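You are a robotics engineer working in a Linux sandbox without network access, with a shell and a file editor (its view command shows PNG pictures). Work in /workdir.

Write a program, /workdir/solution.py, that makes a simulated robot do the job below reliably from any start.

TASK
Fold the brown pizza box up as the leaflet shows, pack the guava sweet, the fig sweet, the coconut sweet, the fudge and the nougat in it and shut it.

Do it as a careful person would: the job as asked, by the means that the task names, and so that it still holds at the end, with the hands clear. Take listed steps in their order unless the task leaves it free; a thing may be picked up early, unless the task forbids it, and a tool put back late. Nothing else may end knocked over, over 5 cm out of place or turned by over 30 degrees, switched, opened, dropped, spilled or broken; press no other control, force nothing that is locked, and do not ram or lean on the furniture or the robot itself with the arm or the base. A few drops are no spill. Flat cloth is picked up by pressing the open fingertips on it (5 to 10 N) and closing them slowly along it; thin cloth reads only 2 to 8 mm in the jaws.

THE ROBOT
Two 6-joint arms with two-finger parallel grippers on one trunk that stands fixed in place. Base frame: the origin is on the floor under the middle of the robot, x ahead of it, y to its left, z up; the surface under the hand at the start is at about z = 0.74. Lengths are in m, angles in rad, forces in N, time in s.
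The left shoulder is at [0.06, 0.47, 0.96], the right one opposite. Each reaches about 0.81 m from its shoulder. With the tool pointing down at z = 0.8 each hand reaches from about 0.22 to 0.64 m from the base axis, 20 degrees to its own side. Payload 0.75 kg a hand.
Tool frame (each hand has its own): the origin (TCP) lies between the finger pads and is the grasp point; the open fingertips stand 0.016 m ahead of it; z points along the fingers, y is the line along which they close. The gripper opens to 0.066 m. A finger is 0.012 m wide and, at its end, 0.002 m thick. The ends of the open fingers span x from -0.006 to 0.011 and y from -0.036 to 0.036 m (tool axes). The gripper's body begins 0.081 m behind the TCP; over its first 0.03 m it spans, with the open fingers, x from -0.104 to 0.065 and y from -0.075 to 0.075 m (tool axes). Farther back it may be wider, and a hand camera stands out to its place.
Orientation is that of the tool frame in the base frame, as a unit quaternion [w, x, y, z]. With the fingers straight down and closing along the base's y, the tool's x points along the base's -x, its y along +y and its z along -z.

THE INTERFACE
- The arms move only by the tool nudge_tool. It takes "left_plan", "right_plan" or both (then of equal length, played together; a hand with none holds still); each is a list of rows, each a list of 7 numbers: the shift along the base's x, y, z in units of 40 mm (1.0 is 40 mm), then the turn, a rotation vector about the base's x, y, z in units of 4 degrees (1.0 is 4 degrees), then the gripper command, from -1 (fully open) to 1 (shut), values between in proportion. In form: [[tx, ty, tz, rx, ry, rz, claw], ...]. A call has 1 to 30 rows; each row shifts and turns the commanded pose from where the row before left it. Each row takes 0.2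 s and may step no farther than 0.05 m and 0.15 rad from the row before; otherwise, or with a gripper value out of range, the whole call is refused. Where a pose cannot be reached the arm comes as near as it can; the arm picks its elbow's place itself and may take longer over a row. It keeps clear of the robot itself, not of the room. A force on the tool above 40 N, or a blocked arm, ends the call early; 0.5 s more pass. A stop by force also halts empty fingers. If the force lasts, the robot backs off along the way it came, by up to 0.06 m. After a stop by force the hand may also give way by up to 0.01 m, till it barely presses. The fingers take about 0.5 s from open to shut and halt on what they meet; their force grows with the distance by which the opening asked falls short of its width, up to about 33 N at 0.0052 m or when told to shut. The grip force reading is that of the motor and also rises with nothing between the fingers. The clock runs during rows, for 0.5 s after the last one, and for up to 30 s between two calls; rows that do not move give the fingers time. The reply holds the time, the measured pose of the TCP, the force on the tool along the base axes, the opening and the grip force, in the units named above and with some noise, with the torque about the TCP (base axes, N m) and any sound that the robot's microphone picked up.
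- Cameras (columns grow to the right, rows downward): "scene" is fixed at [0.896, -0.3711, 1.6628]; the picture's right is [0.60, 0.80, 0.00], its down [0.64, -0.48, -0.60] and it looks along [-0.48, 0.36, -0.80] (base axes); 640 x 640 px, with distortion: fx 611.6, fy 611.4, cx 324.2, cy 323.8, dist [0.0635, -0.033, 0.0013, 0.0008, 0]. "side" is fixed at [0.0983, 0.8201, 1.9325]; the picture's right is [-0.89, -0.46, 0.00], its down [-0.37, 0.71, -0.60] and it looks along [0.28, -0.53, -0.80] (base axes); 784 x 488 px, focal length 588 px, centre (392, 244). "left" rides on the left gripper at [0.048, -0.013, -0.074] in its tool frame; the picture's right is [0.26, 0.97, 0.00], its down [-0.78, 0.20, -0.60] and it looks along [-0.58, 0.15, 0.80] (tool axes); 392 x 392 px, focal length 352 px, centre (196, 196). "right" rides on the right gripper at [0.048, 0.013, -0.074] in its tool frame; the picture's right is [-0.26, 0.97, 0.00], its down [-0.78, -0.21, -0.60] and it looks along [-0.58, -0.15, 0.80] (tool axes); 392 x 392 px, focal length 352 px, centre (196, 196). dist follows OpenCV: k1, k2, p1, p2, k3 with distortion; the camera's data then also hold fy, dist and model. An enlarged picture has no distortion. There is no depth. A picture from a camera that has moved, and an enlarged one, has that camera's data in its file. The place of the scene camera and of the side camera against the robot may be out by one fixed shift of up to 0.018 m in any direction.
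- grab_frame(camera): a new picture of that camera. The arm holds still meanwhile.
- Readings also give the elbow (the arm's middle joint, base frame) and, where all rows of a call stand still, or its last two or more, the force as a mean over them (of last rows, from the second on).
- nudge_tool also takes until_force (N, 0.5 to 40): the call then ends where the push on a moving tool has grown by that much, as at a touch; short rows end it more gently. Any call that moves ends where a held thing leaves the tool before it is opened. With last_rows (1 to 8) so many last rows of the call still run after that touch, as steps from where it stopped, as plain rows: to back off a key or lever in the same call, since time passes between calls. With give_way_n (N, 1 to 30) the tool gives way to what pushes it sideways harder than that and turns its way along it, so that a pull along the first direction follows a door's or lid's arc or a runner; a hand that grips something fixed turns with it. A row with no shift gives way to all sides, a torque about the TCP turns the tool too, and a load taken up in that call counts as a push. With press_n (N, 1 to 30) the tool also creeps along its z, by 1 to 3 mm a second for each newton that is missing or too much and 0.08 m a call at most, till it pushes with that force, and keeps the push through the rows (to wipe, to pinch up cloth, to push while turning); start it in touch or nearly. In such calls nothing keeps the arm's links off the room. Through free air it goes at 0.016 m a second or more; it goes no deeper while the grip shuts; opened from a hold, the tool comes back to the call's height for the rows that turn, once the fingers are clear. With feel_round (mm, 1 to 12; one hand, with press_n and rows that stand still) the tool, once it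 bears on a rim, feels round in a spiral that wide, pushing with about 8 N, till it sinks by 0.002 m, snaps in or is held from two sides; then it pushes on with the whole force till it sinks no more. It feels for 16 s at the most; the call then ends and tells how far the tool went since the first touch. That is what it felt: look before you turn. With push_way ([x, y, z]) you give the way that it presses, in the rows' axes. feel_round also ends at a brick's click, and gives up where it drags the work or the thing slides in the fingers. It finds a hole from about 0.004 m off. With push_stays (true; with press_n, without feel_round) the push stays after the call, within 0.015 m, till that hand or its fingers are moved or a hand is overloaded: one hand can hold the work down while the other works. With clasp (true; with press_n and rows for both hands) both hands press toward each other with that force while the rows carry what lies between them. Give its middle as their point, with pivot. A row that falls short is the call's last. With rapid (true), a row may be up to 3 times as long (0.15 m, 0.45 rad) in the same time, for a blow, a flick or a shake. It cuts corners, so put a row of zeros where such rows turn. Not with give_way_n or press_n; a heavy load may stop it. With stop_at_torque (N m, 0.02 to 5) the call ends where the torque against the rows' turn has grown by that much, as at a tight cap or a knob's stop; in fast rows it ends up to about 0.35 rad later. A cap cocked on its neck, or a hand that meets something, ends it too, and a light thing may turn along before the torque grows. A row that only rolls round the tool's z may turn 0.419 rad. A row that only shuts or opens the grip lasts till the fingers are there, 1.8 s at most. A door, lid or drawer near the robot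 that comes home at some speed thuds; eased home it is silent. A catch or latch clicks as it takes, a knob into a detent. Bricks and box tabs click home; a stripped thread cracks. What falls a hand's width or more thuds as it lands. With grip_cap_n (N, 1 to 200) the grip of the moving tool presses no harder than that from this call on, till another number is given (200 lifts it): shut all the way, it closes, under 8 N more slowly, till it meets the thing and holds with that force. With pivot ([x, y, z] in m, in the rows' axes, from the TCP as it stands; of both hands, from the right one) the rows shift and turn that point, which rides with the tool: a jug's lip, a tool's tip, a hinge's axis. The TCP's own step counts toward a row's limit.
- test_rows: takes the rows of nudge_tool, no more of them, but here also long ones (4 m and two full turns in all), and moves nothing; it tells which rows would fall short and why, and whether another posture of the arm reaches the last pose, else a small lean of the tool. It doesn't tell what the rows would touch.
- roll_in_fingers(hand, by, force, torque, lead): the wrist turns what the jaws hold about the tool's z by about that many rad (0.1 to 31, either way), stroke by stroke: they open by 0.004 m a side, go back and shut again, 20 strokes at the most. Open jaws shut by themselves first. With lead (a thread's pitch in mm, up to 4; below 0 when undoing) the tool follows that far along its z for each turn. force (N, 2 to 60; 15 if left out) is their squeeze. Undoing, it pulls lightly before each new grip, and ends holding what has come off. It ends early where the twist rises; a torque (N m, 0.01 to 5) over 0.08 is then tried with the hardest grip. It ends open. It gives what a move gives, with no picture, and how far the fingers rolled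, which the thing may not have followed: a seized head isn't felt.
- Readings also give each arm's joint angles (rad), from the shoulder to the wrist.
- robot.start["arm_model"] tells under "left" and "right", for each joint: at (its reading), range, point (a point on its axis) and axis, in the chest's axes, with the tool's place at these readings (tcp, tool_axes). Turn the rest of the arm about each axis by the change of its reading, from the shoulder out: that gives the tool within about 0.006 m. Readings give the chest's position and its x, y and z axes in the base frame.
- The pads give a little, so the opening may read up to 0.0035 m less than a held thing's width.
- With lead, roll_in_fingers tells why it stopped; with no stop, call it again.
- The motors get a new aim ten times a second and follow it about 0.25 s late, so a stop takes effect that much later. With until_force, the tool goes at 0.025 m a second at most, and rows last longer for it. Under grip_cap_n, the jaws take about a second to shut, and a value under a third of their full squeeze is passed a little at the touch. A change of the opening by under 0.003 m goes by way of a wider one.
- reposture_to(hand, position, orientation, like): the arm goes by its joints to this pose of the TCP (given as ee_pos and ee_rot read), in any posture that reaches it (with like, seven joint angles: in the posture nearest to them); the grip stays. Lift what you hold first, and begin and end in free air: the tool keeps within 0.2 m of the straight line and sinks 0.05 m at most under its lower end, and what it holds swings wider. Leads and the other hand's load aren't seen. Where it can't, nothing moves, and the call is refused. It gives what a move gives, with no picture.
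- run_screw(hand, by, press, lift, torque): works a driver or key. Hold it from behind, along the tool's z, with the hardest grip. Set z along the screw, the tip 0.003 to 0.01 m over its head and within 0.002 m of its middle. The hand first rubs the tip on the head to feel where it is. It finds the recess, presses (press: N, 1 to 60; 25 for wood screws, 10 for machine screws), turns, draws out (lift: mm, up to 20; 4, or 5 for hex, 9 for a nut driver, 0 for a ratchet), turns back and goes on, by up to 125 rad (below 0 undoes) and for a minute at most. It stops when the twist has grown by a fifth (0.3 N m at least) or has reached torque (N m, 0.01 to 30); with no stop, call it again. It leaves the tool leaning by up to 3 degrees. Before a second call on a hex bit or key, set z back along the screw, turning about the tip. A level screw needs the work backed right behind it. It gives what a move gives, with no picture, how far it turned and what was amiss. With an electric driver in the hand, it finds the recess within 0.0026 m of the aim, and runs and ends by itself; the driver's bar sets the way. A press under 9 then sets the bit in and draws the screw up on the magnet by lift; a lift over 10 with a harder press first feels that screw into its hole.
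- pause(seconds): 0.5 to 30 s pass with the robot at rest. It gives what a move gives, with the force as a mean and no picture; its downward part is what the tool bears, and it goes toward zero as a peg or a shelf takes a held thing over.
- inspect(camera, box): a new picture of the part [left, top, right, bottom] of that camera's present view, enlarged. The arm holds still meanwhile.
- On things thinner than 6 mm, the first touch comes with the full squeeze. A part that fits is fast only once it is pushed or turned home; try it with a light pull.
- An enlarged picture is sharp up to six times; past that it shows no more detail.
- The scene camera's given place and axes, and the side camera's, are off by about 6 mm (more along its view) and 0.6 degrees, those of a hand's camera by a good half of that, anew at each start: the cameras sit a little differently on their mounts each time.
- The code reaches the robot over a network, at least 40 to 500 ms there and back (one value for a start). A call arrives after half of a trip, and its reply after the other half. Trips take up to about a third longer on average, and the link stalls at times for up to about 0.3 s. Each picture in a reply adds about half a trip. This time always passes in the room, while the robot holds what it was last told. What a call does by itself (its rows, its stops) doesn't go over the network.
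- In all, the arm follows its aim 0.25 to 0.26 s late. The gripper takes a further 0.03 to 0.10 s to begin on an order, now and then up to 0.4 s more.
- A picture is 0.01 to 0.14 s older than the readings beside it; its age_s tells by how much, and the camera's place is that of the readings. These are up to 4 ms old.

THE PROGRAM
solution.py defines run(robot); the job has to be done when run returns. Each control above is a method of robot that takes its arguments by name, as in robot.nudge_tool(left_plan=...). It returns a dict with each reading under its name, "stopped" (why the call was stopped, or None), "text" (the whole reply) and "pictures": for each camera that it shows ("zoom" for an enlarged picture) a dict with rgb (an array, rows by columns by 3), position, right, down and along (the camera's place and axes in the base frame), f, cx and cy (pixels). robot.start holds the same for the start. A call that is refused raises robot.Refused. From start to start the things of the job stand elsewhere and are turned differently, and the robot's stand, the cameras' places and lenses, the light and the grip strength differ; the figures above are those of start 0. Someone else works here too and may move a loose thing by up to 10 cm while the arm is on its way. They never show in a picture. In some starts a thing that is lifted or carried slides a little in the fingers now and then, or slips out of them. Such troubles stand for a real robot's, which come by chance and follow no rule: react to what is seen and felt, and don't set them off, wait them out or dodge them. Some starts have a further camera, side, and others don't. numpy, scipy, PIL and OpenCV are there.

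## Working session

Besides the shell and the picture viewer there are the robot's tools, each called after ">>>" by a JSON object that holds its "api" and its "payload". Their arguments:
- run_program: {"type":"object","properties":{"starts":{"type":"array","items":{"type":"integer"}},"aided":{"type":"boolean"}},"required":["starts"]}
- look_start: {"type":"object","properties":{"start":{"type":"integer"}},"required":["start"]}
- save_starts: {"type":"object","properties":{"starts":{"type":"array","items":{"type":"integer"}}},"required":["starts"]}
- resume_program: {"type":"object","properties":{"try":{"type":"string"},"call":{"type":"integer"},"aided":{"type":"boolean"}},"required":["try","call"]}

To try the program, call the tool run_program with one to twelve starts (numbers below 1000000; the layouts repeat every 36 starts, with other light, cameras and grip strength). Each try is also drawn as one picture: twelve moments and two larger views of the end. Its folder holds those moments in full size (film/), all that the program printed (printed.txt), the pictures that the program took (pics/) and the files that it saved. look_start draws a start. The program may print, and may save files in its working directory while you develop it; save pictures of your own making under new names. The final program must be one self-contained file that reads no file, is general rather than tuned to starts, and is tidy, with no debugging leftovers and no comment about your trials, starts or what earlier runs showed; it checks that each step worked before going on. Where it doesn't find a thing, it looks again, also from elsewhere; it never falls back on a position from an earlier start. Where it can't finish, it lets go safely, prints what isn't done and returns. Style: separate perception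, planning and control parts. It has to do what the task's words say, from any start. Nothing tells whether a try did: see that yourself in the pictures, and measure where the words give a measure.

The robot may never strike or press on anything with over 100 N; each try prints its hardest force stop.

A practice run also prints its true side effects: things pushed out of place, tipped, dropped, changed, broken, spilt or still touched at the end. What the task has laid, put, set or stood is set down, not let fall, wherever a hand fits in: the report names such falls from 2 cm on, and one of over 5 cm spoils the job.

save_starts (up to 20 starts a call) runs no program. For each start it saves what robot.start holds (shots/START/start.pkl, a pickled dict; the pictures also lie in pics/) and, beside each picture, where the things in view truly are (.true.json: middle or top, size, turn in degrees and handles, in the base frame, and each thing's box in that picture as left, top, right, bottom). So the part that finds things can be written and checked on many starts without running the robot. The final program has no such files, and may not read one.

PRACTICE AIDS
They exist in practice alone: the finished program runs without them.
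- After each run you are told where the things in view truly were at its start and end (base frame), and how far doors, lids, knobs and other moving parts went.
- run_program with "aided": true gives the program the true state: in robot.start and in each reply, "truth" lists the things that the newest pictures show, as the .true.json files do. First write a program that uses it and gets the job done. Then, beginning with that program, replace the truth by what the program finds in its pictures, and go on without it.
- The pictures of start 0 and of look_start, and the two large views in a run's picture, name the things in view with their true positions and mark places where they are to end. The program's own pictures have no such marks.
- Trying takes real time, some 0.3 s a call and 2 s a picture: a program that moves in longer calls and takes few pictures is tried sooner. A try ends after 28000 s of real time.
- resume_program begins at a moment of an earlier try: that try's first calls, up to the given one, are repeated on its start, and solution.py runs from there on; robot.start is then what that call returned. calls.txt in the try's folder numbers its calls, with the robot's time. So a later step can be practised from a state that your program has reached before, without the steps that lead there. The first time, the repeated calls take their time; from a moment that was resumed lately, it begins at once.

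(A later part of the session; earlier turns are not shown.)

```bash
cd /workdir; cat src/d_steps.py; cat src/g_main.py
```

```text
class Step:
    """One step of the leaflet: when it is done, which creases it may change, and the poses it needs room for."""

    watch, height = 170, 150

    def choices(self):
        return []

    def spots(self):
        """The places of the box (mm) that need the table under them."""
        return [(x, y) for x in (-92, 92) for y in (-60, 60)]


class FoldFlap(Step):
    """A side wall, a wing or the lid's flap is lifted and bent over.

    Walls and wings are bent so far that they stay upright. The flap keeps some spring, since that holds the lid shut."""

    def __init__(self, box, name):
        front, rear = hands_for(box)
        self.name, out = name, PANELS[name][2][0]
        if name.endswith('side'):
            far = box.way(out, 0, 0)[0] > 0
            self.hand, self.holder, self.hold, self.lean = front, rear, (-45 * out, 25, 35, 0.0, 20), -20
            self.lift, self.flap = Flap(name, -55 if far else -30), Flap(name, -20)
            self.goal, self.extra, self.dwell, self.least = 150, 6, 28, 80
        else:
            self.hand, self.holder, self.hold, self.lean = rear, front, (0, 165, -28, 0.0, 18), 20 * abs(out)
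            self.lift, self.flap, self.watch = Flap(name, 255 * abs(out)), Flap(name, 280 * abs(out)), 250
            self.goal, self.extra, self.dwell, self.least = (168, 2, 20, 93) if out else (FLAP_GOAL, 0, 4, 48)

    def done(self, box):
        return box[self.name] > self.least * DEG

    def choices(self):
        ears = [name for name in with_children(self.name) if name != self.name]
        return [angles_of(self.name, -2, 112)] + [angles_of(name, -50, 10) for name in ears]

    def path(self, box, angles, rest):
        out = box.way(*self.flap.out, 0)
        return bend_path(box, self.flap, rolled(leaning(box, self.hand, (0, self.lean), self.flap.out), out, -3), angles, rest)

    def poses(self, box):
        pinch = Pinch(box, self.lift, self.hand, -3.3)
        work = [pinch.open(0), pinch.closed(27, 0.055, 0, 0)] + self.path(box, [15, 90, self.goal], 0)
        return [(self.hand, pose) for pose in work] + [(self.holder, holding(box, self.holder, *self.hold))]

    def spots(self):
        return super().spots() + [tuple(self.lift.crease)]


class TuckEar(Step):
    """An ear of a side wall is swept inwards."""

    def __init__(self, box, side, end):
        self.name, self.wall = f'{side} {end} ear', side + ' side'
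        self.hand, self.holder = hands_for(box)[::1 if end == 'front' else -1]
        self.goal, self.hold = (163, (0, 190, 15, 0.04, 18)) if end == 'front' else (168, (0, -120, -15, 0.04, 18))

    def done(self, box):
        return box[self.name] > 72 * DEG

    def choices(self):
        return [angles_of(self.wall, 60, 100), angles_of(self.name, -50, 110)]

    def poses(self, box):
        work = ear_path(box.changed({self.wall: np.pi / 2}), self.name, self.hand, [-58, 20, 90, self.goal], 0)
        return [(self.hand, pose) for pose in work] + [(self.holder, holding(box, self.holder, *self.hold))]


class TrueWall(Step):
    """A side wall that the ears have pushed outwards is set upright again."""

    def __init__(self, box, side):
        self.hand, self.holder = hands_for(box)
        self.name, self.hold, self.least = side + ' side', (-35 * SIDES[side], 28, 35, 0.0, 20), 84

    def done(self, box):
        return box[self.name] > self.least * DEG

    def choices(self):
        return [angles_of(self.name, 60, 100)]

    def poses(self, box):
        work = [nudge_pose(box, self.name, self.hand, degrees) for degrees in (62, 94)]
        return [(self.hand, pose) for pose in work] + [(self.holder, holding(box, self.holder, *self.hold))]


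class RollFront(Step):
    """The front wall is raised and rolled over the ears until its tabs click into the floor."""

    name, hold, watch = 'front wall', (0, 38, 32, 0.016, 22), 130
    STATES = [(0, 0, 0), (0, 2, 10), (10, 8, 15), (25, 10, 15), (50, 10, 15), (50, 35, 18), (50, 55, 20), (50, 55, 35),
              (50, 52, 63), (48, 30, 66), (48, 4, 76), (90, 85, 95)]

    def __init__(self, box):
        self.hand, self.holder = hands_for(box)
        self.lift = Flap('wall top', 0, 'inner wall')

    def done(self, box):
        return box['front wall'] > 78 * DEG and box['wall top'] + box['inner wall'] > 150 * DEG

    def choices(self):
        return [[dict(zip(FRONT, np.array(state) * DEG)) for state in self.STATES]]

    def poses(self, box):
        work = [Pinch(box, self.lift, self.hand, -3.3).open(0), astride(box, self.hand, -99, 7, 34, 0)]
        return [(self.hand, pose) for pose in work] + [(self.holder, holding(box, self.holder, *self.hold))]


class Pack(Step):
    """The sweets go into five places of the tray that leave room for the fingers and for the lid's wings."""

    name, watch, PLACES = 'packing', 250, [(41, -44), (-41, -44), (0, 4), (41, 52), (-41, 52)]

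    def places(self, box, hand):
        return self.PLACES[::1 if hand == hands_for(box)[0] else -1]

    def poses(self, box):
        return [(hand, Pose(box.point(x, y, 10), leaning(box, hand, (0, 0), (0, 1))))
                for hand in hands_for(box) for x, y in self.places(box, hand)[:3]]

    @staticmethod
    def holds(box, sweet):
        corners = box.local(sweet.corners())
        return (np.abs(corners[:, 0]) < 80).all() and (np.abs(corners[:, 1] - 8) < 82).all() and corners[:, 2].max() < 45


class ShutLid(Step):
    """The back wall and the lid are swung over, with the wings and the flap inside."""

    name, watch, height, AJAR = 'lid', 150, 240, 160

    def __init__(self, box):
        self.holder, self.hand = hands_for(box)

    def done(self, box):
        return lid_angle(box) > 176

    def choices(self):
        return [[lid_state(back, lid) for back in range(0, 91, 5) for lid in range(0, 106, 5) if abs(back - lid) < 45]]

    def poses(self, box):
        work = lid_lift_path(box, self.hand, [0, 70]) + lid_swing_path(box, self.hand, [15, 90, self.AJAR])
        return [(self.hand, pose) for pose in work] + [(self.holder, lid_press_pose(box, self.holder))]


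def leaflet(box):
    """The folding steps in the leaflet's order."""
    sides = sorted(SIDES, key=lambda side: -box.way(SIDES[side], 0, 0)[0])
    return ([FoldFlap(box, side + ' side') for side in sides]
            + [TuckEar(box, side, end) for end in ('back', 'front') for side in sides]
            + [TrueWall(box, side) for side in sides] + [RollFront(box)]
            + [FoldFlap(box, name) for name in (sides[0] + ' lid wing', sides[1] + ' lid wing', 'lid flap')])


def block(low, high):
    """Points on the faces of a block given in mm."""
    grid = np.stack(np.meshgrid(*(between(a, b, 16) for a, b in zip(low, high)), indexing='ij'), -1).reshape(-1, 3)
    return grid[(np.isclose(grid, low) | np.isclose(grid, high)).any(1)] * MM


HAND_BODY = np.concatenate([block((-30, -75, -100), (30, 75, -81)), block((-104, -21, -135), (-30, 21, -85)),
                            block((43, -25, -93), (65, 25, -71)), block((-30, -30, -220), (30, 30, -100))]) - TIP
PLATFORM = 0.18, 0.833
REACH = 0.592


def hand_points(pose):
    return pose.tip + np.concatenate([HAND_BODY, finger_outline(pose.gap, (-1, 1))[::6]]) @ pose.axes.T


class Room:
    """How much room the hands and the box have: the arms' reach, the robot's platform, the leaflet, the table's edge."""

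    def __init__(self, ground, kinematics):
        self.ground, self.kinematics = ground, kinematics

    def from_leaflet(self, points):
        """The leaflet leans back, so a point has more room the higher it is."""
        return self.ground.at(self.ground.headroom, points - (points[..., 2:] - TABLE) * [0.45, 0, 0]).min(-1)

    def for_hand(self, hand, pose, shifts=np.zeros((1, 3))):
        """What a pose has to spare, in m, for each of these shifts."""
        points = hand_points(pose) + shifts[:, None]
        reach = REACH - np.linalg.norm(pose.tip - pose.axes[:, 2] * WRIST + shifts - SHOULDERS[hand], axis=1)
        platform = np.maximum(points[..., 0] - PLATFORM[0], (points[..., 2] - PLATFORM[1]) * 2).min(1) - 0.006
        return np.min([reach, platform, self.from_leaflet(points) - 0.008], 0)

    def for_step(self, step, box, shifts=np.zeros((1, 3))):
        spots = np.array([box.point(x, y, 0) for x, y in step.spots()]) + shifts[:, None]
        card = self.from_leaflet(np.concatenate(box.sheets()) + shifts[:, None]) - 0.004
        return np.min([self.for_hand(hand, pose, shifts) for hand, pose in step.poses(box)]
                      + [card, self.ground.at(self.ground.room, spots).min(1)], 0)

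    def place_for(self, steps, box, margin):
        """Where the box should lie for the first of these steps, and for as many of the next as can be.

        It is None if the box has this margin to spare as it lies, or nearly as much as it can have."""
        side = 1 if hands_for(box)[0] == 'left' else -1
        square = box.changed(dict(x=0.0, y=0.0, yaw=np.pi * np.round(box['yaw'] / np.pi)))
        shifts = np.array([(x, side * y, 0) for x in np.arange(0.33, 0.45, 0.004) for y in np.arange(-0.01, 0.15, 0.01)])
        spare = self.for_step(steps[0], square, shifts)
        if abs(box['yaw'] - square['yaw']) < 8 * DEG and self.for_step(steps[0], box)[0] > min(margin, spare.max() - 0.006):
            return None
        for step in steps[1:6]:
            both = np.minimum(spare, self.for_step(step, square, shifts))
            if both.max() < 0.005:
                break
            spare = both
        way = np.linalg.norm(shifts - box.point(0, 0, 0) * [1, 1, 0], axis=1)
        x, y, _ = shifts[np.argmax(np.minimum(spare, 0.012) - 0.02 * way)]
        return square.changed(dict(x=x, y=y))

    def drag_spots(self, box, goal):
        """For each hand, where its fingertips press the card to drag the box."""
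        def spare(hand, spot):
            poses = [holding(each, hand, *spot, 0.05, 0) for each in (box, goal)]
            return min(min(self.for_hand(hand, pose)[0], self.ground.at(self.ground.room, pose.tip[None])[0] - 0.025, 0.015)
                       for pose in poses)

        front, rear = hands_for(box)
        rolled_up = box['front wall'] > 80 * DEG
        spots = {front: [(x, -93 if rolled_up else -45, -15) for x in (0, -30, 30)], rear: [(x, y, 15) for y in (190, 165) for x in (0, -45, 45)]}
        return {hand: max(spots[hand], key=lambda spot: spare(hand, spot)) for hand in spots}

    def around(self, hand, pose, box, sweets):
        """What a hand at a sweet has to spare, with the table, the box and these other sweets counted in."""
        points = hand_points(pose)
        platform = np.linalg.norm(np.maximum(points[:len(HAND_BODY), ::2] - PLATFORM, 0), axis=1).min() - 0.028
        return min([self.for_hand(hand, pose)[0], points[:len(HAND_BODY), 2].min() - TABLE - 0.012, platform,
                    box.distances(points[points[:, 2] > TABLE + 0.012]).min()] + [each.distances(points).min() for each in sweets])

    def for_joints(self, hand, pose):
        """Below zero, about in m, where a pose lies beyond a joint's range or straightens the wrist."""
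        q, miss = self.kinematics[hand].reach(*pose.tool())
        return min(0.001 - miss, 0.03 * (q[4] - 0.3), 0.03 * (2.9 - abs(q[5])), 0)

    def grip_for(self, sweet, box, others, failed):
        """The best grip of a sweet: upright and across its width where that has room, and none that has failed."""
        grips = [Grip(hand, across, tilt, flip) for hand in SHOULDERS for across in (1, 0) for tilt in (0, 15, 25, 35, 45, -15, -25, -35)
                 for flip in ((False, True) if tilt == 0 else (False,)) if sweet.size[across] < OPEN - 0.005]

        def worth(grip):
            pose = grip.pose(sweet)
            spare = min(self.around(grip.hand, pose, box, others), self.for_hand(grip.hand, pose.backed(0.05))[0], 0.004)
            own_side = (sweet.foot[1] > 0) == (grip.hand == 'left')
            return ((spare + self.for_joints(grip.hand, pose)) / MM - abs(grip.tilt) / 15 - 0.5 * grip.flip + 2 * own_side
                    - (sweet.size[grip.across] - sweet.size[1]) / (5 * MM) - 8 * failed.count(grip))

        return max(grips, key=worth)

    def parking(self, sweet, grip, box, others):
        """The sweet on a free place of the table, near its hand and clear of wherever the box may be put.

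        Fingers that point outwards are turned aside there, so that the wrist stays bent."""
        side, grip = 1 if grip.hand == 'left' else -1, grip._replace(flip=False)
        least, shoulder = 0.42 if grip.hand == hands_for(box)[0] else 0.45, SHOULDERS[grip.hand]
        aside = (grip.tilt > 0) * 55 * DEG * np.sign(cross(sweet.foot - shoulder, grip.pose(sweet).axes[:, 2])[2])

        def worth(parked):
            apart = min([np.linalg.norm(other.foot - parked.foot) for other in others], default=1) - 0.09
            spare = min(self.around(grip.hand, grip.pose(parked), box, others), apart, np.linalg.norm(parked.foot - shoulder) - 0.33,
                        self.ground.at(self.ground.room, parked.foot[None])[0] - 0.055, 0.01)
            return (spare + self.for_joints(grip.hand, grip.pose(parked)) - 0.02 * np.linalg.norm(parked.foot - sweet.foot)
                    - 0.03 * abs(parked.foot[0] - 0.42))

        return max((sweet.moved([x, side * y, TABLE], aside + (1 - grip.across) * np.pi / 2)
                    for x in np.arange(0.3, 0.58, 0.03) for y in np.arange(least, 0.6, 0.03)), key=worth)


class Grip(namedtuple('Grip', 'hand across tilt flip')):
    """How a hand takes a sweet: across which of its sides, by how much the fingers point away from the shoulder, and
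    whether the camera is turned away from it."""

    def pose(self, sweet):
        along = sweet.axes[:, 1 - self.across]
        along = along * np.sign(along @ (sweet.foot - SHOULDERS[self.hand]))
        axes = tool_frame(along * np.sin(self.tilt * DEG) - UP * np.cos(self.tilt * DEG), cross(UP, along) * (-1 if self.flip else 1))
        return Pose.at(sweet.foot + UP * max(0.007, sweet.size[2] - 0.022), axes, min(sweet.size[self.across] + 0.02, OPEN))

    def lookout(self, sweet):
        """A pose above the sweet from which the camera sees all of it."""
        pose = self.pose(sweet).backed(0.045)
        return pose.but(tip=pose.tip + pose.axes[:, 0] * 0.03 * np.cos(self.tilt * DEG) ** 2 + UP * 0.025, gap=OPEN)


def on_the_way(box, goal, count):
    return [box.changed({name: box[name] + (goal[name] - box[name]) * u for name in ('x', 'y', 'yaw')})
            for u in np.linspace(0, 1, count)]


def in_the_way(sweet, box, goal):
    """Whether the box, or the fingers at its edges, would meet a sweet here or on the way to the goal."""
    ring = np.array([turn(UP * angle)[:, 0] * 0.03 for angle in np.arange(0, 360, 45) * DEG] + [np.zeros(3)])
    points = (sweet.corners()[::2, None] + ring).reshape(-1, 3)
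    return any((SHEET.panel_at(each.local(points)[:, :2] * MM) != 255).any() for each in on_the_way(box, goal, 8))


def run(robot):
    job = Job(robot)
    try:
        job.run()
    except (Unfinished, Setback, robot.Refused) as reason:
        print('Stopped:', reason)
    job.clear_hands()
    for part in job.left_to_do:
        print('Not done:', part)
```

```bash
cd /workdir; cat src/a_base.py src/b_box.py src/e_control.py
```

```text
import re
from collections import namedtuple

import numpy as np
import cv2
from scipy import ndimage, optimize
from scipy.spatial.transform import Rotation

MM = 0.001
DEG = np.pi / 180
UP = np.array([0.0, 0.0, 1.0])


def unit(v):
    v = np.asarray(v, float)
    return v / np.linalg.norm(v)


def turn(w):
    """Rotation matrix of a rotation vector."""
    return cv2.Rodrigues(np.asarray(w, float).reshape(3))[0]


def turn_of(R):
    """Rotation vector of a rotation matrix."""
    return Rotation.from_matrix(R).as_rotvec()


def cross(a, b):
    return np.array([a[1] * b[2] - a[2] * b[1], a[2] * b[0] - a[0] * b[2], a[0] * b[1] - a[1] * b[0]])


def tool_frame(z, y):
    """Tool axes with the fingers along z, closing as nearly along y as they can."""
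    z = unit(z)
    y = unit(np.asarray(y, float) - z * (z @ np.asarray(y, float)))
    return np.stack([cross(y, z), y, z], 1)


def from_quat(q):
    return Rotation.from_quat([q[1], q[2], q[3], q[0]]).as_matrix()


def to_quat(R):
    x, y, z, w = Rotation.from_matrix(R).as_quat()
    return [float(w), float(x), float(y), float(z)]


JOINTS = [0, 1, 3, 4, 5, 6]


class Kinematics:
    """The six moving joints of one arm."""

    def __init__(self, model, chest):
        self.at = np.array(model['at'], float)[JOINTS]
        self.limits = np.array(model['range'], float)[JOINTS]
        self.points = np.array(model['point'], float)[JOINTS] + chest
        axes = np.array(model['axis'], float)[JOINTS]
        self.axes = axes / np.linalg.norm(axes, axis=1)[:, None]
        self.tcp = np.array(model['tcp'], float) + chest
        self.tool = Rotation.from_matrix(np.array(model['tool_axes'], float).T).as_matrix()

    def chain(self, q):
        """TCP, tool axes, and a point and the direction of each joint axis."""
        R, t = np.eye(3), np.zeros(3)
        points, axes = np.empty((6, 3)), np.empty((6, 3))
        for i in range(6):
            points[i], axes[i] = R @ self.points[i] + t, R @ self.axes[i]
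            R = R @ turn(self.axes[i] * (q[i] - self.at[i]))
            t = points[i] - R @ self.points[i]
        return R @ self.tcp + t, R @ self.tool, points, axes

    def pose(self, q):
        return self.chain(q)[:2]

    def solve(self, p, R, q):
        """Joint angles near q for a pose, and by how much they miss it."""
        q = np.array(q, float)
        for _ in range(40):
            p0, R0, points, axes = self.chain(q)
            error = np.r_[p - p0, 0.2 * turn_of(R @ R0.T)]
            if error @ error < 1e-11:
                break
            J = np.r_[np.cross(axes, p0 - points).T, 0.2 * axes.T]
            step = np.linalg.solve(J.T @ J + 2e-6 * np.eye(6), J.T @ error)
            q += step * min(1.0, 0.4 / np.abs(step).max())
            q = np.clip(q, self.limits[:, 0], self.limits[:, 1])
        return q, float(np.linalg.norm(error))

    def reach(self, p, R):
        """The joint angles for a pose with the elbow up and the wrist not flipped, and by how much they miss it."""
        wrist = p - R[:, 2] * 0.2 - self.points[0]
        q = self.at * [0, 1, 1, 0, 1, 0] + [np.arctan2(wrist[1], wrist[0]) * self.axes[0, 2], 0, 0, 0, 0, 0]
        _, level, _, axes = self.chain(q)
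        across = R[:, 1] - axes[5] * (R[:, 1] @ axes[5])
        q[5] = np.arctan2(cross(level[:, 1], across) @ axes[5], level[:, 1] @ across)
        q, miss = self.solve(p, R, q)
        if q[4] < 0:
            q[3:] = q[3] - np.pi * np.sign(q[3]), -q[4], q[5] - np.pi * np.sign(q[5])
        return q, miss

    def weight_torques(self, q):
        """Torques of the arm's own weight about its joints, roughly."""
        p, R, points, axes = self.chain(q)
        masses = ((1, 0.8, (points[1] + points[2]) / 2), (2, 1.0, (points[2] + points[4]) / 2),
                  (5, 1.0, 0.45 * points[4] + 0.55 * p))
        return np.array([sum(-9.8 * m * cross(c - points[j], UP) @ axes[j] for last, m, c in masses if last >= j)
                         for j in range(6)])


# ---------------------------------------------------------------- the box

CARD = 3 * MM
SIDES = {'left': -1, 'right': 1}


def mirrored(half):
    return half + [(-x, y) for x, y in reversed(half)]


def cut_blank():
    """The panels of the flat blank in mm: parent, a point of the crease, the way out from it, outline.

    The origin is the middle of the floor, y points to the lid."""
    panels = {
        'floor': (None, (0, 0), (0, 0), mirrored([(91.5, -96.5), (91.5, 96.5)])),
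        'front wall': ('floor', (0, -96.5), (0, -1), mirrored([(91.5, -96.5), (93, -98), (93, -144.5)])),
        'wall top': ('front wall', (0, -144.5), (0, -1), mirrored([(89.5, -144.5), (89.1, -151.5)])),
        'inner wall': ('wall top', (0, -151.5), (0, -1), mirrored(
            [(89.1, -151.5), (86.5, -196.5), (69, -196.5), (67, -199.5), (34, -199.5), (32, -196.5)])),
        'back wall': ('floor', (0, 96.5), (0, 1), mirrored([(91.5, 96.5), (91.5, 144.5)])),
        'lid': ('back wall', (0, 144.5), (0, 1), mirrored([(87.5, 144.5), (87.5, 327.5)])),
        'lid flap': ('lid', (0, 327.5), (0, 1), mirrored([(81, 327.5), (70, 367)])),
    }
    for name, s in SIDES.items():
        def on_side(outline):
            return [(s * x, y) for x, y in outline]
        wall = name + ' side'
        panels[wall] = ('floor', (s * 91.5, 0), (s, 0), on_side([(91.5, -93), (139.5, -93), (139.5, 93), (91.5, 93)]))
        panels[name + ' front ear'] = (wall, (s * 116, -93), (0, -1), on_side(
            [(94.6, -93), (94.6, -152.3), (127.7, -152.3), (137.8, -132), (137.8, -93)]))
        panels[name + ' back ear'] = (wall, (s * 116, 93), (0, 1), on_side(
            [(94.6, 93), (94.6, 147.5), (127.5, 147.5), (137.7, 128.5), (137.7, 93)]))
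        panels[name + ' lid wing'] = ('lid', (s * 87.5, 240), (s, 0), on_side(
            [(87.5, 149.2), (96, 150.7), (103.8, 156.3), (111.7, 165.3), (119.5, 177.3), (127.2, 193.5), (127.2, 303.8),
             (87.5, 320)]))
    return panels


PANELS = cut_blank()
NAMES = list(PANELS)
SLOTS = [[(s * 32.3, -91.6), (s * 68.5, -91.6), (s * 68.5, -87.4), (s * 32.3, -87.4)] for s in (-1, 1)]


class Sheet:
    """Which panel lies where on the flat blank, and points along the panels' cut edges and creases."""

    CORNER, CELL = np.array([-0.16, -0.22]), 0.4 * MM

    def __init__(self):
        self.map = np.full((1520, 800), 255, np.uint8)
        shapes = [(i, PANELS[name][3], i) for i, name in enumerate(NAMES)] + [(0, slot, 255) for slot in SLOTS]
        for _, outline, label in shapes:
            cells = (np.array(outline) * MM - self.CORNER) / self.CELL
            cv2.fillPoly(self.map, [np.round(cells * 16).astype(np.int32)], label, shift=4)
        rows = []
        for i, outline, _ in shapes:
            corners = np.array(outline) * MM
            for a, b in zip(corners, np.roll(corners, -1, 0)):
                count = int(np.linalg.norm(b - a) / 0.004)
                along = unit(b - a)
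                for point in a + np.outer((np.arange(count) + 0.5) / max(count, 1), b - a):
                    for out in (np.array([along[1], -along[0]]), np.array([-along[1], along[0]])):
                        beyond = self.panel_at(point + out * MM)
                        if self.panel_at(point - out * MM) == i and beyond != i:
                            rows.append([i, i if beyond == 255 else beyond, *point, 0, *out, 0])
        rows = np.array(rows)
        self.owner, self.neighbour = rows[:, :2].T.astype(int)
        self.points, self.outward = rows[:, 2:5], rows[:, 5:8]

    def panel_at(self, xy):
        cell = np.clip(np.nan_to_num((xy - self.CORNER) / self.CELL + 0.5), 0, (799, 1519)).astype(int)
        return self.map[cell[..., 1], cell[..., 0]]


SHEET = Sheet()


class Box:
    """Where the box lies and how far each crease is bent."""

    def __init__(self, x, y, z, yaw):
        self.values = dict(x=x, y=y, z=z, yaw=yaw, **dict.fromkeys(NAMES[1:], 0.0))

    def __getitem__(self, name):
        return self.values[name]

    def changed(self, values):
        other = Box(0, 0, 0, 0)
        other.values = {**self.values, **values}
        return other

    def way(self, x, y, z):
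        """A direction in the box's axes as one in the base frame."""
        return turn(UP * self['yaw']) @ np.array([x, y, z], float)

    def point(self, x, y, z):
        """A place in the box's axes (mm, z above the table) as one in the base frame."""
        return np.array([self['x'], self['y'], self['z']]) + self.way(x, y, z) * MM

    def local(self, p):
        return (p - self.point(0, 0, 0)) @ turn(UP * self['yaw']) / MM

    def frames(self):
        """For each panel the turn and shift that take its place on the flat blank to the base frame."""
        frames = {'floor': (turn(UP * self['yaw']), self.point(0, 0, 0) + UP * CARD / 2)}
        for name in NAMES[1:]:
            parent, crease, out, _ = PANELS[name]
            R, t = frames[parent]
            bend = turn(np.array([out[1], -out[0], 0]) * self[name])
            crease = np.array([*crease, 0]) * MM
            frames[name] = (R @ bend, t + R @ (crease - bend @ crease))
        return np.array([f[0] for f in frames.values()]), np.array([f[1] for f in frames.values()])

    def place(self, owner, points):
        R, t = self.frames()
        return np.einsum('nij,nj->ni', R[owner], points) + t[owner]

    def sheets(self):
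        """The corners of each panel in the base frame."""
        return [np.pad(np.array(PANELS[name][3]) * MM, ((0, 0), (0, 1))) @ R.T + t for name, R, t in zip(NAMES, *self.frames())]

    def distances(self, points):
        """How far these points lie from the card, for those that face a panel."""
        R, t = self.frames()
        local = (points - t[:, None]) @ R
        facing = SHEET.panel_at(local[..., :2]) == np.arange(len(NAMES))[:, None]
        return np.where(facing, np.abs(local[..., 2]) - CARD / 2, np.inf).min(0)

    def hits(self, eye, targets):
        """For each panel and target: where the ray from the eye meets the panel (1 is at the target), or inf."""
        R, t = self.frames()
        start = np.einsum('pij,pi->pj', R, eye - t)
        ways = (targets - eye) @ R
        reach = -start[:, 2:] / np.where(np.abs(ways[..., 2]) < 1e-9, 1e-9, ways[..., 2])
        met = SHEET.panel_at(start[:, None, :2] + reach[..., None] * ways[..., :2]) == np.arange(len(NAMES))[:, None]
        return np.where(met & (reach > 0), reach, np.inf)


# ---------------------------------------------------------------- control


class Setback(Exception):
    """A move did not go as planned; the step may be tried again."""


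class Slip(Setback):
    """The jaws have lost what they pressed on."""


class Short(Setback):
    """A hand cannot get to where it was sent."""


class Unfinished(Exception):
    """The job cannot be taken any further."""


class Arm:
    """Turns poses into rows, allowing for the joints' errors, friction, sag and softness."""

    FRICTION = np.array([2.5, 16.5, 8.0, 2.5, 4.0, 3.5]) / 1000
    SAG = np.array([0, 2.8, 1.4, 0, 0, 0]) / 1000
    STIFFNESS = np.array([140.0, 210, 230, 60, 110, 30])

    def __init__(self, name, start):
        self.name = name
        self.kinematics = Kinematics(start['arm_model'][name], np.array(start['chest position'], float))
        self.calibration = Calibration(self.kinematics)
        self.friction = self.FRICTION.copy()
        self.read(start)
        self.restart(self.q - self.SAG * self.kinematics.weight_torques(self.q), OPEN)

    def read(self, reply):
        self.q = self.kinematics.solve(np.array(reply[self.name + '_ee_pos']), from_quat(reply[self.name + '_ee_rot']),
                                       np.array(reply[self.name + '_joint angles'])[JOINTS])[0]
        self.opening, self.grip = reply[self.name + '_finger_gap'], reply[self.name + '_finger_force']
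        self.force = np.array(reply.get(self.name + '_mean force', reply[self.name + '_ft_force']))

    def restart(self, commanded, gap):
        """Takes the place where the arm stands as its goal, with these joint angles commanded."""
        self.command, self.aim, self.goal = self.kinematics.pose(commanded), self.q.copy(), self.pose().but(gap=gap)
        self.heading, self.came, self.bias = np.zeros(6), np.zeros(6), np.zeros(6)

    def pose(self):
        p, R = self.kinematics.pose(self.q + self.calibration.joint_errors(self.q))
        return Pose(p + R @ TIP, R, self.opening)

    def joints_along(self, path):
        """The readings at which the hand truly is at each pose, or None if one is out of reach."""
        q, joints = self.aim + self.calibration.joint_errors(self.aim), []
        for pose in path:
            q, miss = self.kinematics.solve(*pose.tool(), q)
            if miss > 0.001:
                return None
            joints.append(q - self.calibration.joint_errors(q))
        return joints

    def travel(self, start, end, step=0.04):
        """A straight path between two poses on which the hand turns the way its joints allow."""
        first, last = (self.kinematics.reach(*pose.tool())[0] for pose in (start, end))
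        count = 1 + int(max(np.linalg.norm(end.tip - start.tip) / step, np.linalg.norm((last - first)[3:]) / 0.14,
                            np.linalg.norm(turn_of(end.axes @ start.axes.T)) / 0.12))
        path = []
        for u in np.arange(1, count) / count:
            pose = Pose(start.tip + (end.tip - start.tip) * u, self.kinematics.pose(first + (last - first) * u)[1],
                        start.gap + (end.gap - start.gap) * u)
            path.append(self.nearest(pose, 0.59))
        return path + [end]

    def nearest(self, pose, reach=0.56):
        """The pose, drawn towards the shoulder until the arm reaches it with something to spare."""
        wrist = pose.tip - pose.axes[:, 2] * WRIST - SHOULDERS[self.name]
        return pose.but(tip=pose.tip - unit(wrist * [1, 1, 0]) * max(np.linalg.norm(wrist) - reach, 0))

    def drawn_in(self, pose):
        """A far pose brought nearer along a line from the shoulder, with the fingers pointing less far out."""
        out, by = unit((pose.tip - SHOULDERS[self.name]) * [1, 1, 0]), max(pose.tip[0] - 0.52, 0)
        tilt = np.clip(np.arcsin(pose.axes[:, 2] @ out), 0, 3 * by)
        return pose.but(tip=pose.tip - out * by, axes=turn(cross(UP, out) * tilt) @ pose.axes)

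    def way_to(self, pose, height):
        """A path that goes up to a height above the table, across, and down to a pose, and keeps away from the far side."""
        ends = [each.raised(max(0, TABLE + height - each.tip[2])) for each in (self.goal, pose)]
        first, last = map(self.drawn_in, ends) if np.linalg.norm(ends[1].tip - ends[0].tip) > 0.15 else ends
        up = [self.goal.raised(0)] * bool(self.goal.push.any()) + [ends[0]] + [first] * bool(first.tip[0] < ends[0].tip[0])
        down = [ends[1]] * bool(last.tip[0] < ends[1].tip[0]) + [pose]
        return through(self.goal, up, 0.04) + self.travel(first, last) + through(last, down, 0.04)

    def rows(self, path, joints):
        rows = []
        for pose, q in zip(path, joints):
            self.heading = np.clip(self.heading + (q - self.aim) / 0.0015, -1, 1)
            self.aim, self.goal = q, pose
            rows += self.rows_to_aim()
        return rows

    def rows_to_aim(self):
        p, R, points, axes = self.kinematics.chain(self.aim)
        torques = np.cross(axes, p + R @ (TIP + [0, self.goal.finger, 0]) - points) @ self.goal.push
        p, R = self.kinematics.pose(self.aim - self.SAG * self.kinematics.weight_torques(self.aim)
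                                    + self.friction * self.heading + self.bias + torques / self.STIFFNESS)
        shift, w = p - self.command[0], turn_of(R @ self.command[1].T)
        self.command = p, R
        count = 1 + int(max(np.linalg.norm(shift) / 0.049, np.linalg.norm(w) / 0.148))
        claw = np.clip(1 - 2 * self.goal.gap / OPEN, -1, 1)
        return [[float(v) for v in np.r_[shift / count / 0.04, w / count / (4 * DEG), claw]]] * count

    def rest(self):
        """Rows that take the allowance for friction away again, so that the joints do not creep on."""
        self.came, self.heading = self.heading, np.zeros(6)
        return self.rows_to_aim()

    def learn(self):
        """Learns from where the arm has come to rest in free air; tells whether it is close to its goal."""
        error = self.aim - self.q
        off = np.abs(error) > np.array([0.7, 0.8, 1.2, 4, 3, 4]) / 1000
        lesson = error * off * (np.abs(self.came) > 0.9)
        self.bias += 0.6 * lesson
        self.friction = np.clip(self.friction + 0.3 * lesson * self.came, 0.5 * self.FRICTION, 1.4 * self.FRICTION)
        close = np.linalg.norm(self.goal.tip - self.pose().tip) < 0.0015 and np.abs(error).max() < 0.012
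        self.heading = np.sign(error) * off * (not close)
        return close


class Hands:
    """Moves the two arms and takes their pictures."""

    def __init__(self, robot):
        self.robot, self.heard = robot, ''
        self.arms = {name: Arm(name, robot.start) for name in ('left', 'right')}

    def take(self, reply):
        for arm in self.arms.values():
            arm.read(reply)
        self.heard += reply['text']
        if 'held thing' in (reply['stopped'] or ''):
            for arm in self.arms.values():
                arm.command = arm.kinematics.pose(arm.q)
            raise Slip(reply['stopped'])
        if reply['stopped'] or 'out of reach' in reply['text']:
            for arm in self.arms.values():
                arm.restart(arm.q, arm.goal.gap)
            raise Setback(reply['stopped']) if reply['stopped'] else Short('a hand fell short')

    def regain(self, rise, keep=None):
        """Lifts both hands off what they touch and makes their commanded poses known again; one may keep its grip."""
        for arm in self.arms.values():
            arm.restart(arm.kinematics.solve(*arm.command, arm.q)[0], arm.goal.gap)
        for _ in range(3):
            try:
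                gaps = {arm: 0.0 if arm is keep else min(arm.opening + 0.004, OPEN) for arm in self.arms.values()}
                self.play({arm: through(arm.goal.but(gap=gap), [arm.nearest(arm.goal.raised(rise), REACH).but(gap=gap)], 0.012)
                           for arm, gap in gaps.items()})
                for arm in self.arms.values():
                    p, R = arm.command
                    self.take(self.robot.reposture_to(hand=arm.name, position=p.tolist(), orientation=to_quat(R),
                                                      like=np.insert(arm.q, 2, 0).tolist()))
                return
            except (Setback, self.robot.Refused):
                rise /= 2
        raise Setback('the hands are stuck')

    def send(self, plans, **options):
        count = max(len(rows) for rows in plans.values())
        plans = {arm.name + '_plan': rows + [[0.0] * 6 + rows[-1][6:]] * (count - len(rows)) for arm, rows in plans.items()}
        for first in range(0, count, 30):
            self.take(self.robot.nudge_tool(**{key: rows[first:first + 30] for key, rows in plans.items()}, **options))

    def play(self, paths, wait=2, **options):
        """Runs a path of poses for each of these arms at the same time."""
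        joints, plans = {arm: arm.joints_along(path) for arm, path in paths.items()}, {}
        if None in joints.values():
            raise Short('out of reach')
        for arm, path in paths.items():
            rows = arm.rows(path, joints[arm]) or arm.rows_to_aim()
            plans[arm] = rows + ([[0.0] * 6 + rows[-1][6:]] * wait + arm.rest() if wait else [])
        self.send(plans, **options)

    def persist(self, arm, path, **options):
        """Runs a path, and goes on from where it stopped if card shifts between the jaws."""
        paths = {arm: path}
        for _ in range(4):
            try:
                return self.play(paths, wait=0, **options)
            except Slip as slip:
                arm.aim, done = arm.q.copy(), int(re.search(r'row (\d+)', str(slip)).group(1))
                path = path[min(done, len(path) - 1):]
                paths = {**{other: [] for other in self.arms.values()}, arm: path}

    def move(self, arm, *poses, step=0.025, **options):
        self.play({arm: through(arm.goal, poses, step)}, **options)

    def go(self, poses, height=0.085, **options):
        """Takes each of these arms to its pose, over whatever is lower than the height."""
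        self.play({arm: arm.way_to(pose, height) for arm, pose in poses.items()}, **options)

    def settle(self, arm):
        for _ in range(2):
            if arm.learn():
                return
            self.play({arm: []})

    def view(self, arm):
        reply = self.robot.grab_frame(camera=arm.name)
        return HandView(reply['pictures'][arm.name], arm.calibration, arm.q, arm.opening)
```

```bash
cd /workdir; cat src/d_plan.py
```

```text
# ---------------------------------------------------------------- planning

TIP = np.array([3.1, 0, 16.2]) * MM
WRIST = 0.216
NO_PUSH = np.zeros(3)
SHOULDERS = {'left': np.array([0.06, 0.47, 0.96]), 'right': np.array([0.06, -0.47, 0.96])}


class Pose:
    """Where the middle between the fingertips is to be, the tool's axes, the opening, and the push of a tip."""

    def __init__(self, tip, axes, gap=OPEN, push=NO_PUSH, finger=0):
        self.tip, self.axes, self.gap, self.push, self.finger = np.array(tip, float), axes, gap, np.array(push, float), finger

    @staticmethod
    def at(point, axes, gap=OPEN, finger=0, push=0.0, jaws=None):
        """The pose with the lowest point of one finger's tip (-1 or 1; 0 for both) at a point."""
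        tip = point - axes[:, 1] * finger * gap / 2 + UP * 4.8 * MM * abs(axes[2, 0])
        return Pose(tip, axes, gap if jaws is None else jaws, -UP * push, finger * gap / 2)

    def but(self, **changes):
        return Pose(**{**vars(self), **changes})

    def raised(self, by):
        return self.but(tip=self.tip + UP * by, push=NO_PUSH)

    def backed(self, by):
        return self.but(tip=self.tip - self.axes[:, 2] * by, push=NO_PUSH)

    def tool(self):
        return self.tip - self.axes @ TIP, self.axes

    def towards(self, other, step=0.025):
        """Even steps from this pose to another."""
        w = turn_of(other.axes @ self.axes.T)
        count = 1 + int(max(np.linalg.norm(other.tip - self.tip) / step, np.linalg.norm(w) / 0.12,
                            np.linalg.norm(other.push - self.push) / 6))
        return [Pose(self.tip + (other.tip - self.tip) * u, turn(w * u) @ self.axes, self.gap + (other.gap - self.gap) * u,
                     self.push + (other.push - self.push) * u, other.finger) for u in np.arange(1, count + 1) / count]


def through(start, poses, step=0.025):
    """A path along straight lines from one pose through others."""
    path = []
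    for pose in poses:
        path += start.towards(pose, step)
        start = pose
    return path


def leaning(box, hand, lean, close):
    """Tool axes for a hand that leans back by these degrees along the box's x and y and closes along a line of the box.

    Of the two ways round, it is the one with the camera towards the hand's own shoulder."""
    axes = tool_frame(-box.way(*np.tan(np.array(lean) * DEG), 1), box.way(*close, 0))
    return axes * [-1, -1, 1] if axes[:, 0] @ (SHOULDERS[hand] - [0.4, 0, 0.96]) < 0 else axes


def rolled(axes, out, degrees):
    """Tool axes turned so that the finger on the side `out` rises."""
    return turn(cross(out, UP) * degrees * DEG) @ axes


def finger_on(axes, way):
    return 1 if axes[:, 1] @ way > 0 else -1


def finger_outline(gap, fingers):
    """Points along the edges of these fingers, from the middle between the tips, in tool axes."""
    ends = np.array([[(7.9, 0.6, 16.2), (23.8, 0.6, -53)], [(-1.7, 0.6, 16.2), (-16.3, 0.6, -53)],
                     [(7.9, 1.5, 16.2), (23.8, 25.9, -53)], [(-1.7, 1.5, 16.2), (-16.3, 25.9, -53)]]) * MM
    points = np.concatenate([np.linspace(a, b, 60) for a, b in ends]) + [0, gap / 2, 0]
    return np.concatenate([points * [1, finger, 1] for finger in fingers]) - TIP


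def against(box, name, spot, axes, gap=0.0, fingers=(-1, 1), force=0.0):
    """The pose in which fingers bear on a panel's outer face, with their tip at a spot of it (mm on the flat blank)."""
    index = NAMES.index(name)
    R, t = (part[index] for part in box.frames())
    finger = np.mean(fingers) * gap / 2
    tip = R @ (np.array([*spot, 0]) * MM) + t - axes[:, 1] * finger
    points = (tip + finger_outline(gap, fingers) @ axes.T - t) @ R
    over = SHEET.panel_at(points[:, :2]) == index
    depth = max(points[over, 2].max(initial=0.0), 0.0) + CARD / 2
    return Pose(tip - R[:, 2] * depth, axes, gap, R[:, 2] * force, finger)


YIELD, SET = 13.0, 0.6


def set_after(degrees):
    """The angle that a crease keeps after it was bent this far."""
    return SET * max(degrees - YIELD, 0)


def moment(length, degrees, rest):
    """What a crease of this length (mm) pushes back with, in N m, when it is bent from the angle it rests at."""
    return 2.1e-5 * length * max(degrees - max(rest, set_after(degrees)), 0)


class Flap:
    """A panel that is bent up from the table, and the place along its crease where a finger meets it (all in mm)."""

    def __init__(self, name, along, last=None):
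        _, crease, out, outline = PANELS[name]
        self.name, self.last, self.out = name, last or name, np.array(out, float)
        self.crease = np.where(self.out == 0, along, crease)
        self.length = np.ptp(np.array(outline) @ self.out[::-1])
        self.width = next(w for w in np.arange(60, 0, -0.25)
                          if SHEET.panel_at((self.crease + self.out * w) * MM) == NAMES.index(self.last))

    def at(self, box, out, z):
        return box.point(*(self.crease + self.out * out), z)

    def edge(self, box):
        """How far out from the crease and how high above the table the lower side of the free edge is."""
        corner = np.array([[*(self.crease + self.out * self.width), -1.5]]) * MM
        corner = box.local(box.place([NAMES.index(self.last)], corner)[0])
        return (corner[:2] - self.crease) @ self.out, corner[2]


class Pinch:
    """Lifts the edge of a flat flap: one tip slides up to it on the table, the other holds fast on the card inside the
    crease, and the hand then rolls over that tip."""

    def __init__(self, box, flap, hand, tilt):
        self.box, self.flap, self.tilt, self.out = box, flap, tilt, box.way(*flap.out, 0)
        self.axes = leaning(box, hand, (0, 0), flap.out)
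        self.outer = finger_on(self.axes, self.out)

    def open(self, z, push=0.0, jaws=None):
        point = self.flap.at(self.box, self.flap.edge(self.box)[0] + 2.5, z)
        gap = min(OPEN, (self.flap.width + 21) * MM)
        return Pose.at(point, rolled(self.axes, self.out, self.tilt), gap, self.outer, push, jaws).but(finger=0.0)

    def closed(self, roll, gap, push, pull):
        point = self.flap.at(self.box, self.flap.edge(self.box)[0] - 0.5 - gap / MM, 2.2)
        point = point + UP * max(0, gap * np.sin(-roll * DEG) - 0.0027)
        pose = Pose.at(point, rolled(self.axes, self.out, roll), gap - 0.003 * (max(roll, 0) / 30) ** 2, -self.outer, jaws=0)
        return pose.but(finger=-self.outer * gap / 2 * np.clip((roll - self.tilt) / 3, 0, 1), push=-UP * push - self.out * pull)

    def levelling(self, gap):
        return [self.closed(self.tilt * (1 - u), gap, 14 + 6 * u, 4 * u) for u in np.arange(1, 6) / 5]

    def rolling(self, gap, last, push):
        """A brisk roll, since the inner tip creeps on the card while the crease is at its stiffest."""
        return [self.closed(roll, gap, push, 3) for roll in np.r_[0, 2, between(6, last, 6)]]


def holding(box, hand, x, y, lean, gap, push):
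    """The pose in which the fingertips press the card on the table, or the top of the finished front wall."""
    z = 51 if box['front wall'] > 80 * DEG and y < -85 else 3
    return Pose.at(box.point(x, y, z), leaning(box, hand, (0, lean), (1, 0)), gap, push=push)


def between(first, last, step):
    return np.linspace(first, last, int(abs(last - first) / step) + 2)


def bend_path(box, flap, axes, angles, rest):
    """A finger's pad follows the edge of a flap up, and its tip then presses the flap over."""
    out, path = box.way(*flap.out, 0), []
    first_bite = np.clip(flap.edge(box)[1] - 1.5, 0, 10)
    for degrees in angles:
        c, s = np.cos(degrees * DEG), np.sin(degrees * DEG)
        along, outer = out * c + UP * s, out * s - UP * c
        bite = np.interp(degrees, [40, 85], [first_bite, 11])
        point = flap.at(box, np.interp(degrees, [35, 60], [-1.5, 0.6]), 1.5) + (along * flap.width + outer * 1.5 - (UP if c > 0 else along) * bite) * MM
        lever = (flap.width - bite * (s if c > 0 else 1)) * MM
        push = -outer * moment(flap.length, degrees, rest) / lever - out * np.interp(degrees, [30, 50], [2.5, 0])
        path.append(Pose.at(point, axes, np.interp(degrees, [100, 150], [OPEN, 0.025]), finger_on(axes, out)).but(push=push))
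    return path


def ear_path(box, name, hand, angles, rest):
    """A fingertip sweeps an ear round its upright crease, low down so that the side wall stays put."""
    _, (x, y), (_, out), outline = PANELS[name]
    lever, side, path = np.ptp(np.array(outline)[:, 1]) - 17, np.sign(x), []
    for degrees in angles:
        axes = leaning(box, hand, (side * np.interp(degrees, [50, 130], [5, -6]), out * 16), (1, 0))
        outer, gap = finger_on(axes, box.way(side, 0, 0)), np.interp(degrees, [60, 110], [0.05, 0])
        path.append(against(box.changed({name: degrees * DEG}), name, (side * 107, y + out * lever), axes, gap, (outer,),
                            moment(43, degrees, rest) / lever / MM))
    return path


def nudge_pose(box, name, hand, degrees, push=0.0):
    """A fingertip against the outside of a side wall that stands at this angle."""
    flap = Flap(name, -40)
    out, axes = box.way(*flap.out, 0), leaning(box, hand, (0, -12), flap.out)
    return Pose.at(flap.at(box, 48 * np.cos(degrees * DEG) + 1.5, 36), axes, 0.03, finger_on(axes, out)).but(push=-out * push)


def lid_angle(box):
    return (box['back wall'] + box['lid']) / DEG


def lid_state(back, lid):
    """The creases of the back wall, the lid and its flap, which stands square once it is inside the box."""
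    return {'back wall': back * DEG, 'lid': lid * DEG, 'lid flap': (90 if back + lid > 172 else FLAP_REST) * DEG}


def lid_at(box, degrees):
    """The box with its back wall and lid raised by these degrees in all, shared as their creases give."""
    back = np.interp(degrees, [0, 20, 130, 150, 180], [0, 18, 76, 88, 90])
    return box.changed(lid_state(back, degrees - back))


def lid_lift_path(box, hand, angles):
    """The fingers hold the lid's flap and raise the lid by it; the flap gives where the wrist can follow no farther."""
    path = []
    for degrees in angles:
        lean = np.clip(90 - degrees - FLAP_REST, -48, 32)
        state = lid_at(box, degrees).changed({'lid flap': (90 - degrees - lean) * DEG})
        tip = state.place([NAMES.index('lid flap')], np.array([[0, 348, 0]]) * MM)[0]
        path.append(Pose(tip, leaning(box, hand, (0, lean), (0, 1)), 0.0))
    return path


def lid_swing_path(box, hand, angles):
    """The shut fingers push the lid up and over from behind."""
    return [against(lid_at(box, degrees), 'lid', (0, np.interp(degrees, [20, 70, 110], [316, 300, 290])),
                    leaning(box, hand, (0, np.interp(degrees, [15, 40], [38, 45])), (1, 0)), force=1.0) for degrees in angles]


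def backing(box, hand, wall, force):
    """Fingertips against the outside of the front or the back wall, which keep the box from sliding."""
    if wall == 'front wall':
        return against(box, wall, (0, -126), leaning(box, hand, (0, -40), (0, 1)), force=force)
    return against(box.changed({wall: np.pi / 2}), wall, (0, 134), leaning(box, hand, (0, 22), (1, 0)), 0.05, force=force)


FLAP_GOAL = 110
FLAP_REST = set_after(FLAP_GOAL)


def tuck_pose(box, hand, lid, flap):
    """The outer finger holds the flap at an angle, and the inner one keeps the lid from springing up."""
    state, axes = lid_at(box, lid).changed({'lid flap': flap * DEG}), leaning(box, hand, (0, -40), (0, 1))
    return against(state, 'lid flap', (0, 353.5), axes, 0.034, (finger_on(axes, box.way(0, -1, 0)),), moment(162, flap, FLAP_REST) / 0.026)


def lid_press_pose(box, hand, lid=180, gap=56, lean=20, force=8.0):
    """The inner finger presses on the lid, with the outer one in front of the box."""
    axes = leaning(box, hand, (0, -lean), (0, 1))
    return against(lid_at(box, lid), 'lid', (0, 297), axes, gap * MM, (finger_on(axes, box.way(0, 1, 0)),), force)


def tuck_path(box, hand, lid):
    """Bends the flap in, lowers it behind the front wall, hands the lid over to the inner finger and presses it home."""
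    stops = [(lid, FLAP_REST + 8), (162, 112), (167, 112), (170.5, 106)]
    path = [tuck_pose(box, hand, *state) for first, last, count in zip(stops, stops[1:], (12, 6, 6))
            for state in np.linspace(first, last, count)[1:]]
    path += through(path[-1], [lid_press_pose(box, hand, 171, *hold, 1.5) for hold in ((41, 29), (48, 24), (56, 20))], 0.006)
    return path + [lid_press_pose(box, hand, degrees, force=force) for degrees, force in zip(np.linspace(172, 180, 7), np.linspace(2, 8, 7))]


FRONT = ('front wall', 'wall top', 'inner wall')
RAISING = np.array([(4, 5, 12), (18, 9, 18), (40, 11, 21), (66, 11, 22), (88, 12, 22)], float)
# the three creases; how far from its crease a fingertip bears on the inner wall (mm), and how hard; the hand's lean
WIPING = np.array([(32, 3, 10, 7, 0, 38), (60, 5, 12, 7, 2, 34), (88, 7, 14, 7, 3, 30), (90, 16, 20, 7, 18, 30),
                   (90, 40, 22, 8, 14, 30), (90, 70, 26, 13, 9, 30), (90, 92, 30, 19, 6, 30), (90, 92, 45, 28, 4, 16),
                   (90, 92, 54, 38, 3, 2)], float)
ASTRIDE = 32


def stages(table, first=0.0):
    return [[np.interp(stage, np.arange(len(table)), column) for column in table.T] for stage in np.arange(first, len(table) - 0.9, 0.25)]


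def astride(box, hand, y, z, gap, lean, push=0.0):
    """A pose astride the front wall, given by its outer fingertip's place and the opening (mm)."""
    axes = leaning(box, hand, (0, -lean), (0, 1))
    return Pose.at(box.point(0, y, z), axes, gap * MM, finger_on(axes, box.way(0, -1, 0)), push).but(finger=0.0)


def raise_front_path(box, hand):
    """The shut fingers slide under the edge of the front wall's strip, raise the strip and let it spring back."""
    flap, axes, path = Flap('wall top', 0, 'inner wall'), leaning(box, hand, (0, -30), (0, 1)), []
    inner = finger_on(axes, box.way(0, 1, 0))
    along_back = axes[:, 2] * np.cos(19.4 * DEG) - axes[:, 1] * inner * np.sin(19.4 * DEG)
    for angles in stages(RAISING):
        state = box.changed({name: max(angle * DEG, box[name]) for name, angle in zip(FRONT, angles)})
        if sum(state[name] for name in FRONT) < 80 * DEG:
            path.append(Pose(flap.at(box, *flap.edge(state)) + (along_back * 16 - axes[:, 1] * inner * 1.5) * MM, axes, 0.0))
        else:
            path.append(against(state, 'inner wall', (0, -181), axes, force=3.0))
    edge_out, edge_z = flap.edge(box)
    low = np.clip(edge_z - 9, 0.5, box.local(path[0].tip)[2])
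    outside, under = (path[0].but(tip=flap.at(box, edge_out + offset, low)) for offset in (7, -9))
    return [outside] + through(outside, [under, path[0]], 0.005) + path[1:] + path[-1:] * 4 + path[-3:5:-2]


def wipe_path(box, hand, first=0.0):
    """The inner fingertip pushes the raised strip over, at first close by the wall's top, whose crease is the stiffer one.

    The outer finger comes to back the wall."""
    path, bent = [], np.clip(box['inner wall'] / DEG - 10, 0, 60)
    for wall, top, inner_wall, reach, force, lean in stages(WIPING, first):
        inner_wall = min(inner_wall + bent, max(inner_wall, 140 - top))
        state, axes = box.changed(dict(zip(FRONT, np.array([wall, top, inner_wall]) * DEG))), leaning(box, hand, (0, -lean), (0, 1))
        inner = finger_on(axes, box.way(0, 1, 0))
        pose, finger = against(state, 'inner wall', (0, -151.5 - reach), axes, 0.0, (inner,), force), inner * ASTRIDE * MM / 2
        path.append(Pose(pose.tip - axes[:, 1] * finger, axes, ASTRIDE * MM, pose.push, finger))
    return path + through(path[-1], [astride(box, hand, -99, 7, ASTRIDE, 0, 5)], 0.004)


def roll_in_path(box, hand):
    """Brings the raised strip upright and folds it in, until the fingers stand astride it.

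    The opening changes in wide steps only, since the jaws make a small change by way of a wider opening."""
    if box['wall top'] < 22 * DEG:
        return wipe_path(box, hand)
    first, wipe = astride(box, hand, -168, 20, 66, 38), wipe_path(box, hand, 5.5)
    path = [first] + through(first, [astride(box, hand, -118, 24, 66, 38), astride(box, hand, -99, 36, 66, 38)], 0.005)
    path += [astride(box, hand, -99, 36, gap, 38) for gap in (56, 46, 39, ASTRIDE)]
    return path + through(path[-1], wipe[:1], 0.004) + wipe[1:]


def watching(box, hand, x, y, height=150, lean=5):
    """A pose from which a hand's camera looks along the box at a place of it."""
    side = 1 if hand == 'left' else -1
    axes = leaning(box, hand, (0, -lean if hand == hands_for(box)[0] else lean), (1, 0))
    along = axes @ [-0.58, side * 0.15, 0.8]
    eye = box.point(x, y, 15) + along * (height + 75) * MM / along[2]
    return Pose(eye - axes @ (np.array([0.048, -side * 0.013, -0.074]) - TIP), axes)


def hands_for(box):
    """The hand on the side of the box's front, and the one on the side of its lid."""
    return ('left', 'right') if box.way(0, -1, 0)[1] > 0 else ('right', 'left')


def looking_at(hand, target, height, heading, nod=0, tilt=0):
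    """A pose with the tips at a height above the table, whose camera looks at a point.

    The heading counts from straight ahead towards the other arm; a nod makes the view steeper."""
    side = 1 if hand == 'left' else -1
    ahead = turn(UP * -side * heading * DEG)[:, 0]
    axes = turn(cross(UP, ahead) * nod * DEG) @ turn(ahead * side * tilt * DEG) @ tool_frame(-UP, cross(UP, ahead))
    eye, along = axes @ (np.array([0.048, -side * 0.013, -0.074]) - TIP), axes @ [-0.58, side * 0.15, 0.8]
    return Pose(target - eye - along * (TABLE + height + eye[2] - target[2]) / -along[2], axes)


# place on the blank's front half and on its lid half (mm); height, heading, nod, tilt
SURVEY = [((0, -60), (0, 230), 0.17, 50, 15, 0), ((-90, -130), (-70, 280), 0.16, 0, 0, 18),
          ((80, -110), (80, 270), 0.14, 130, 10, -15), ((-90, -110), (-80, 150), 0.10, 90, 22, 15),
          ((90, 40), (90, 130), 0.11, 90, -15, -20), ((-60, -150), (-40, 320), 0.09, 20, 10, -18),
          ((-70, 20), (-70, 140), 0.09, 70, -10, 22), ((70, -120), (70, 280), 0.08, 100, 0, 0)]


def survey_poses(box, hand):
    """Poses from which a hand sees the flat blank with its joints turned in many ways, each on its own side."""
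    side, poses = 1 if hand == 'left' else -1, []
    middle, in_front = box.point(0, 85, 0)[1], box.way(0, -1, 0)[1] * side > 0
    for front, back, *view in SURVEY:
        x, y = front if in_front else back
        pose = looking_at(hand, box.point(x * -np.sign(box.way(1, 0, 0)[0]), y, 0), *view)
        tip = [np.clip(pose.tip[0], 0.27, 0.42), middle + side * max(side * (pose.tip[1] - middle), 0.14), pose.tip[2]]
        poses.append(pose.but(tip=tip))
    return poses


def scan_poses(hand):
    """Poses from which a hand sees its half of the table."""
    side = 1 if hand == 'left' else -1
    return [looking_at(hand, UP * TABLE, 0.27, heading, nod).but(tip=[x, side * y, TABLE + 0.27])
            for x, y, heading, nod in ((0.3, 0.14, 15, 30), (0.42, 0.34, 30, 15), (0.42, 0.52, 15, 15), (0.3, 0.44, 70, 40))]


def standby(hand):
    return looking_at(hand, UP * TABLE, 0.2, 40).but(tip=[0.32, 0.4 if hand == 'left' else -0.4, TABLE + 0.2])
```

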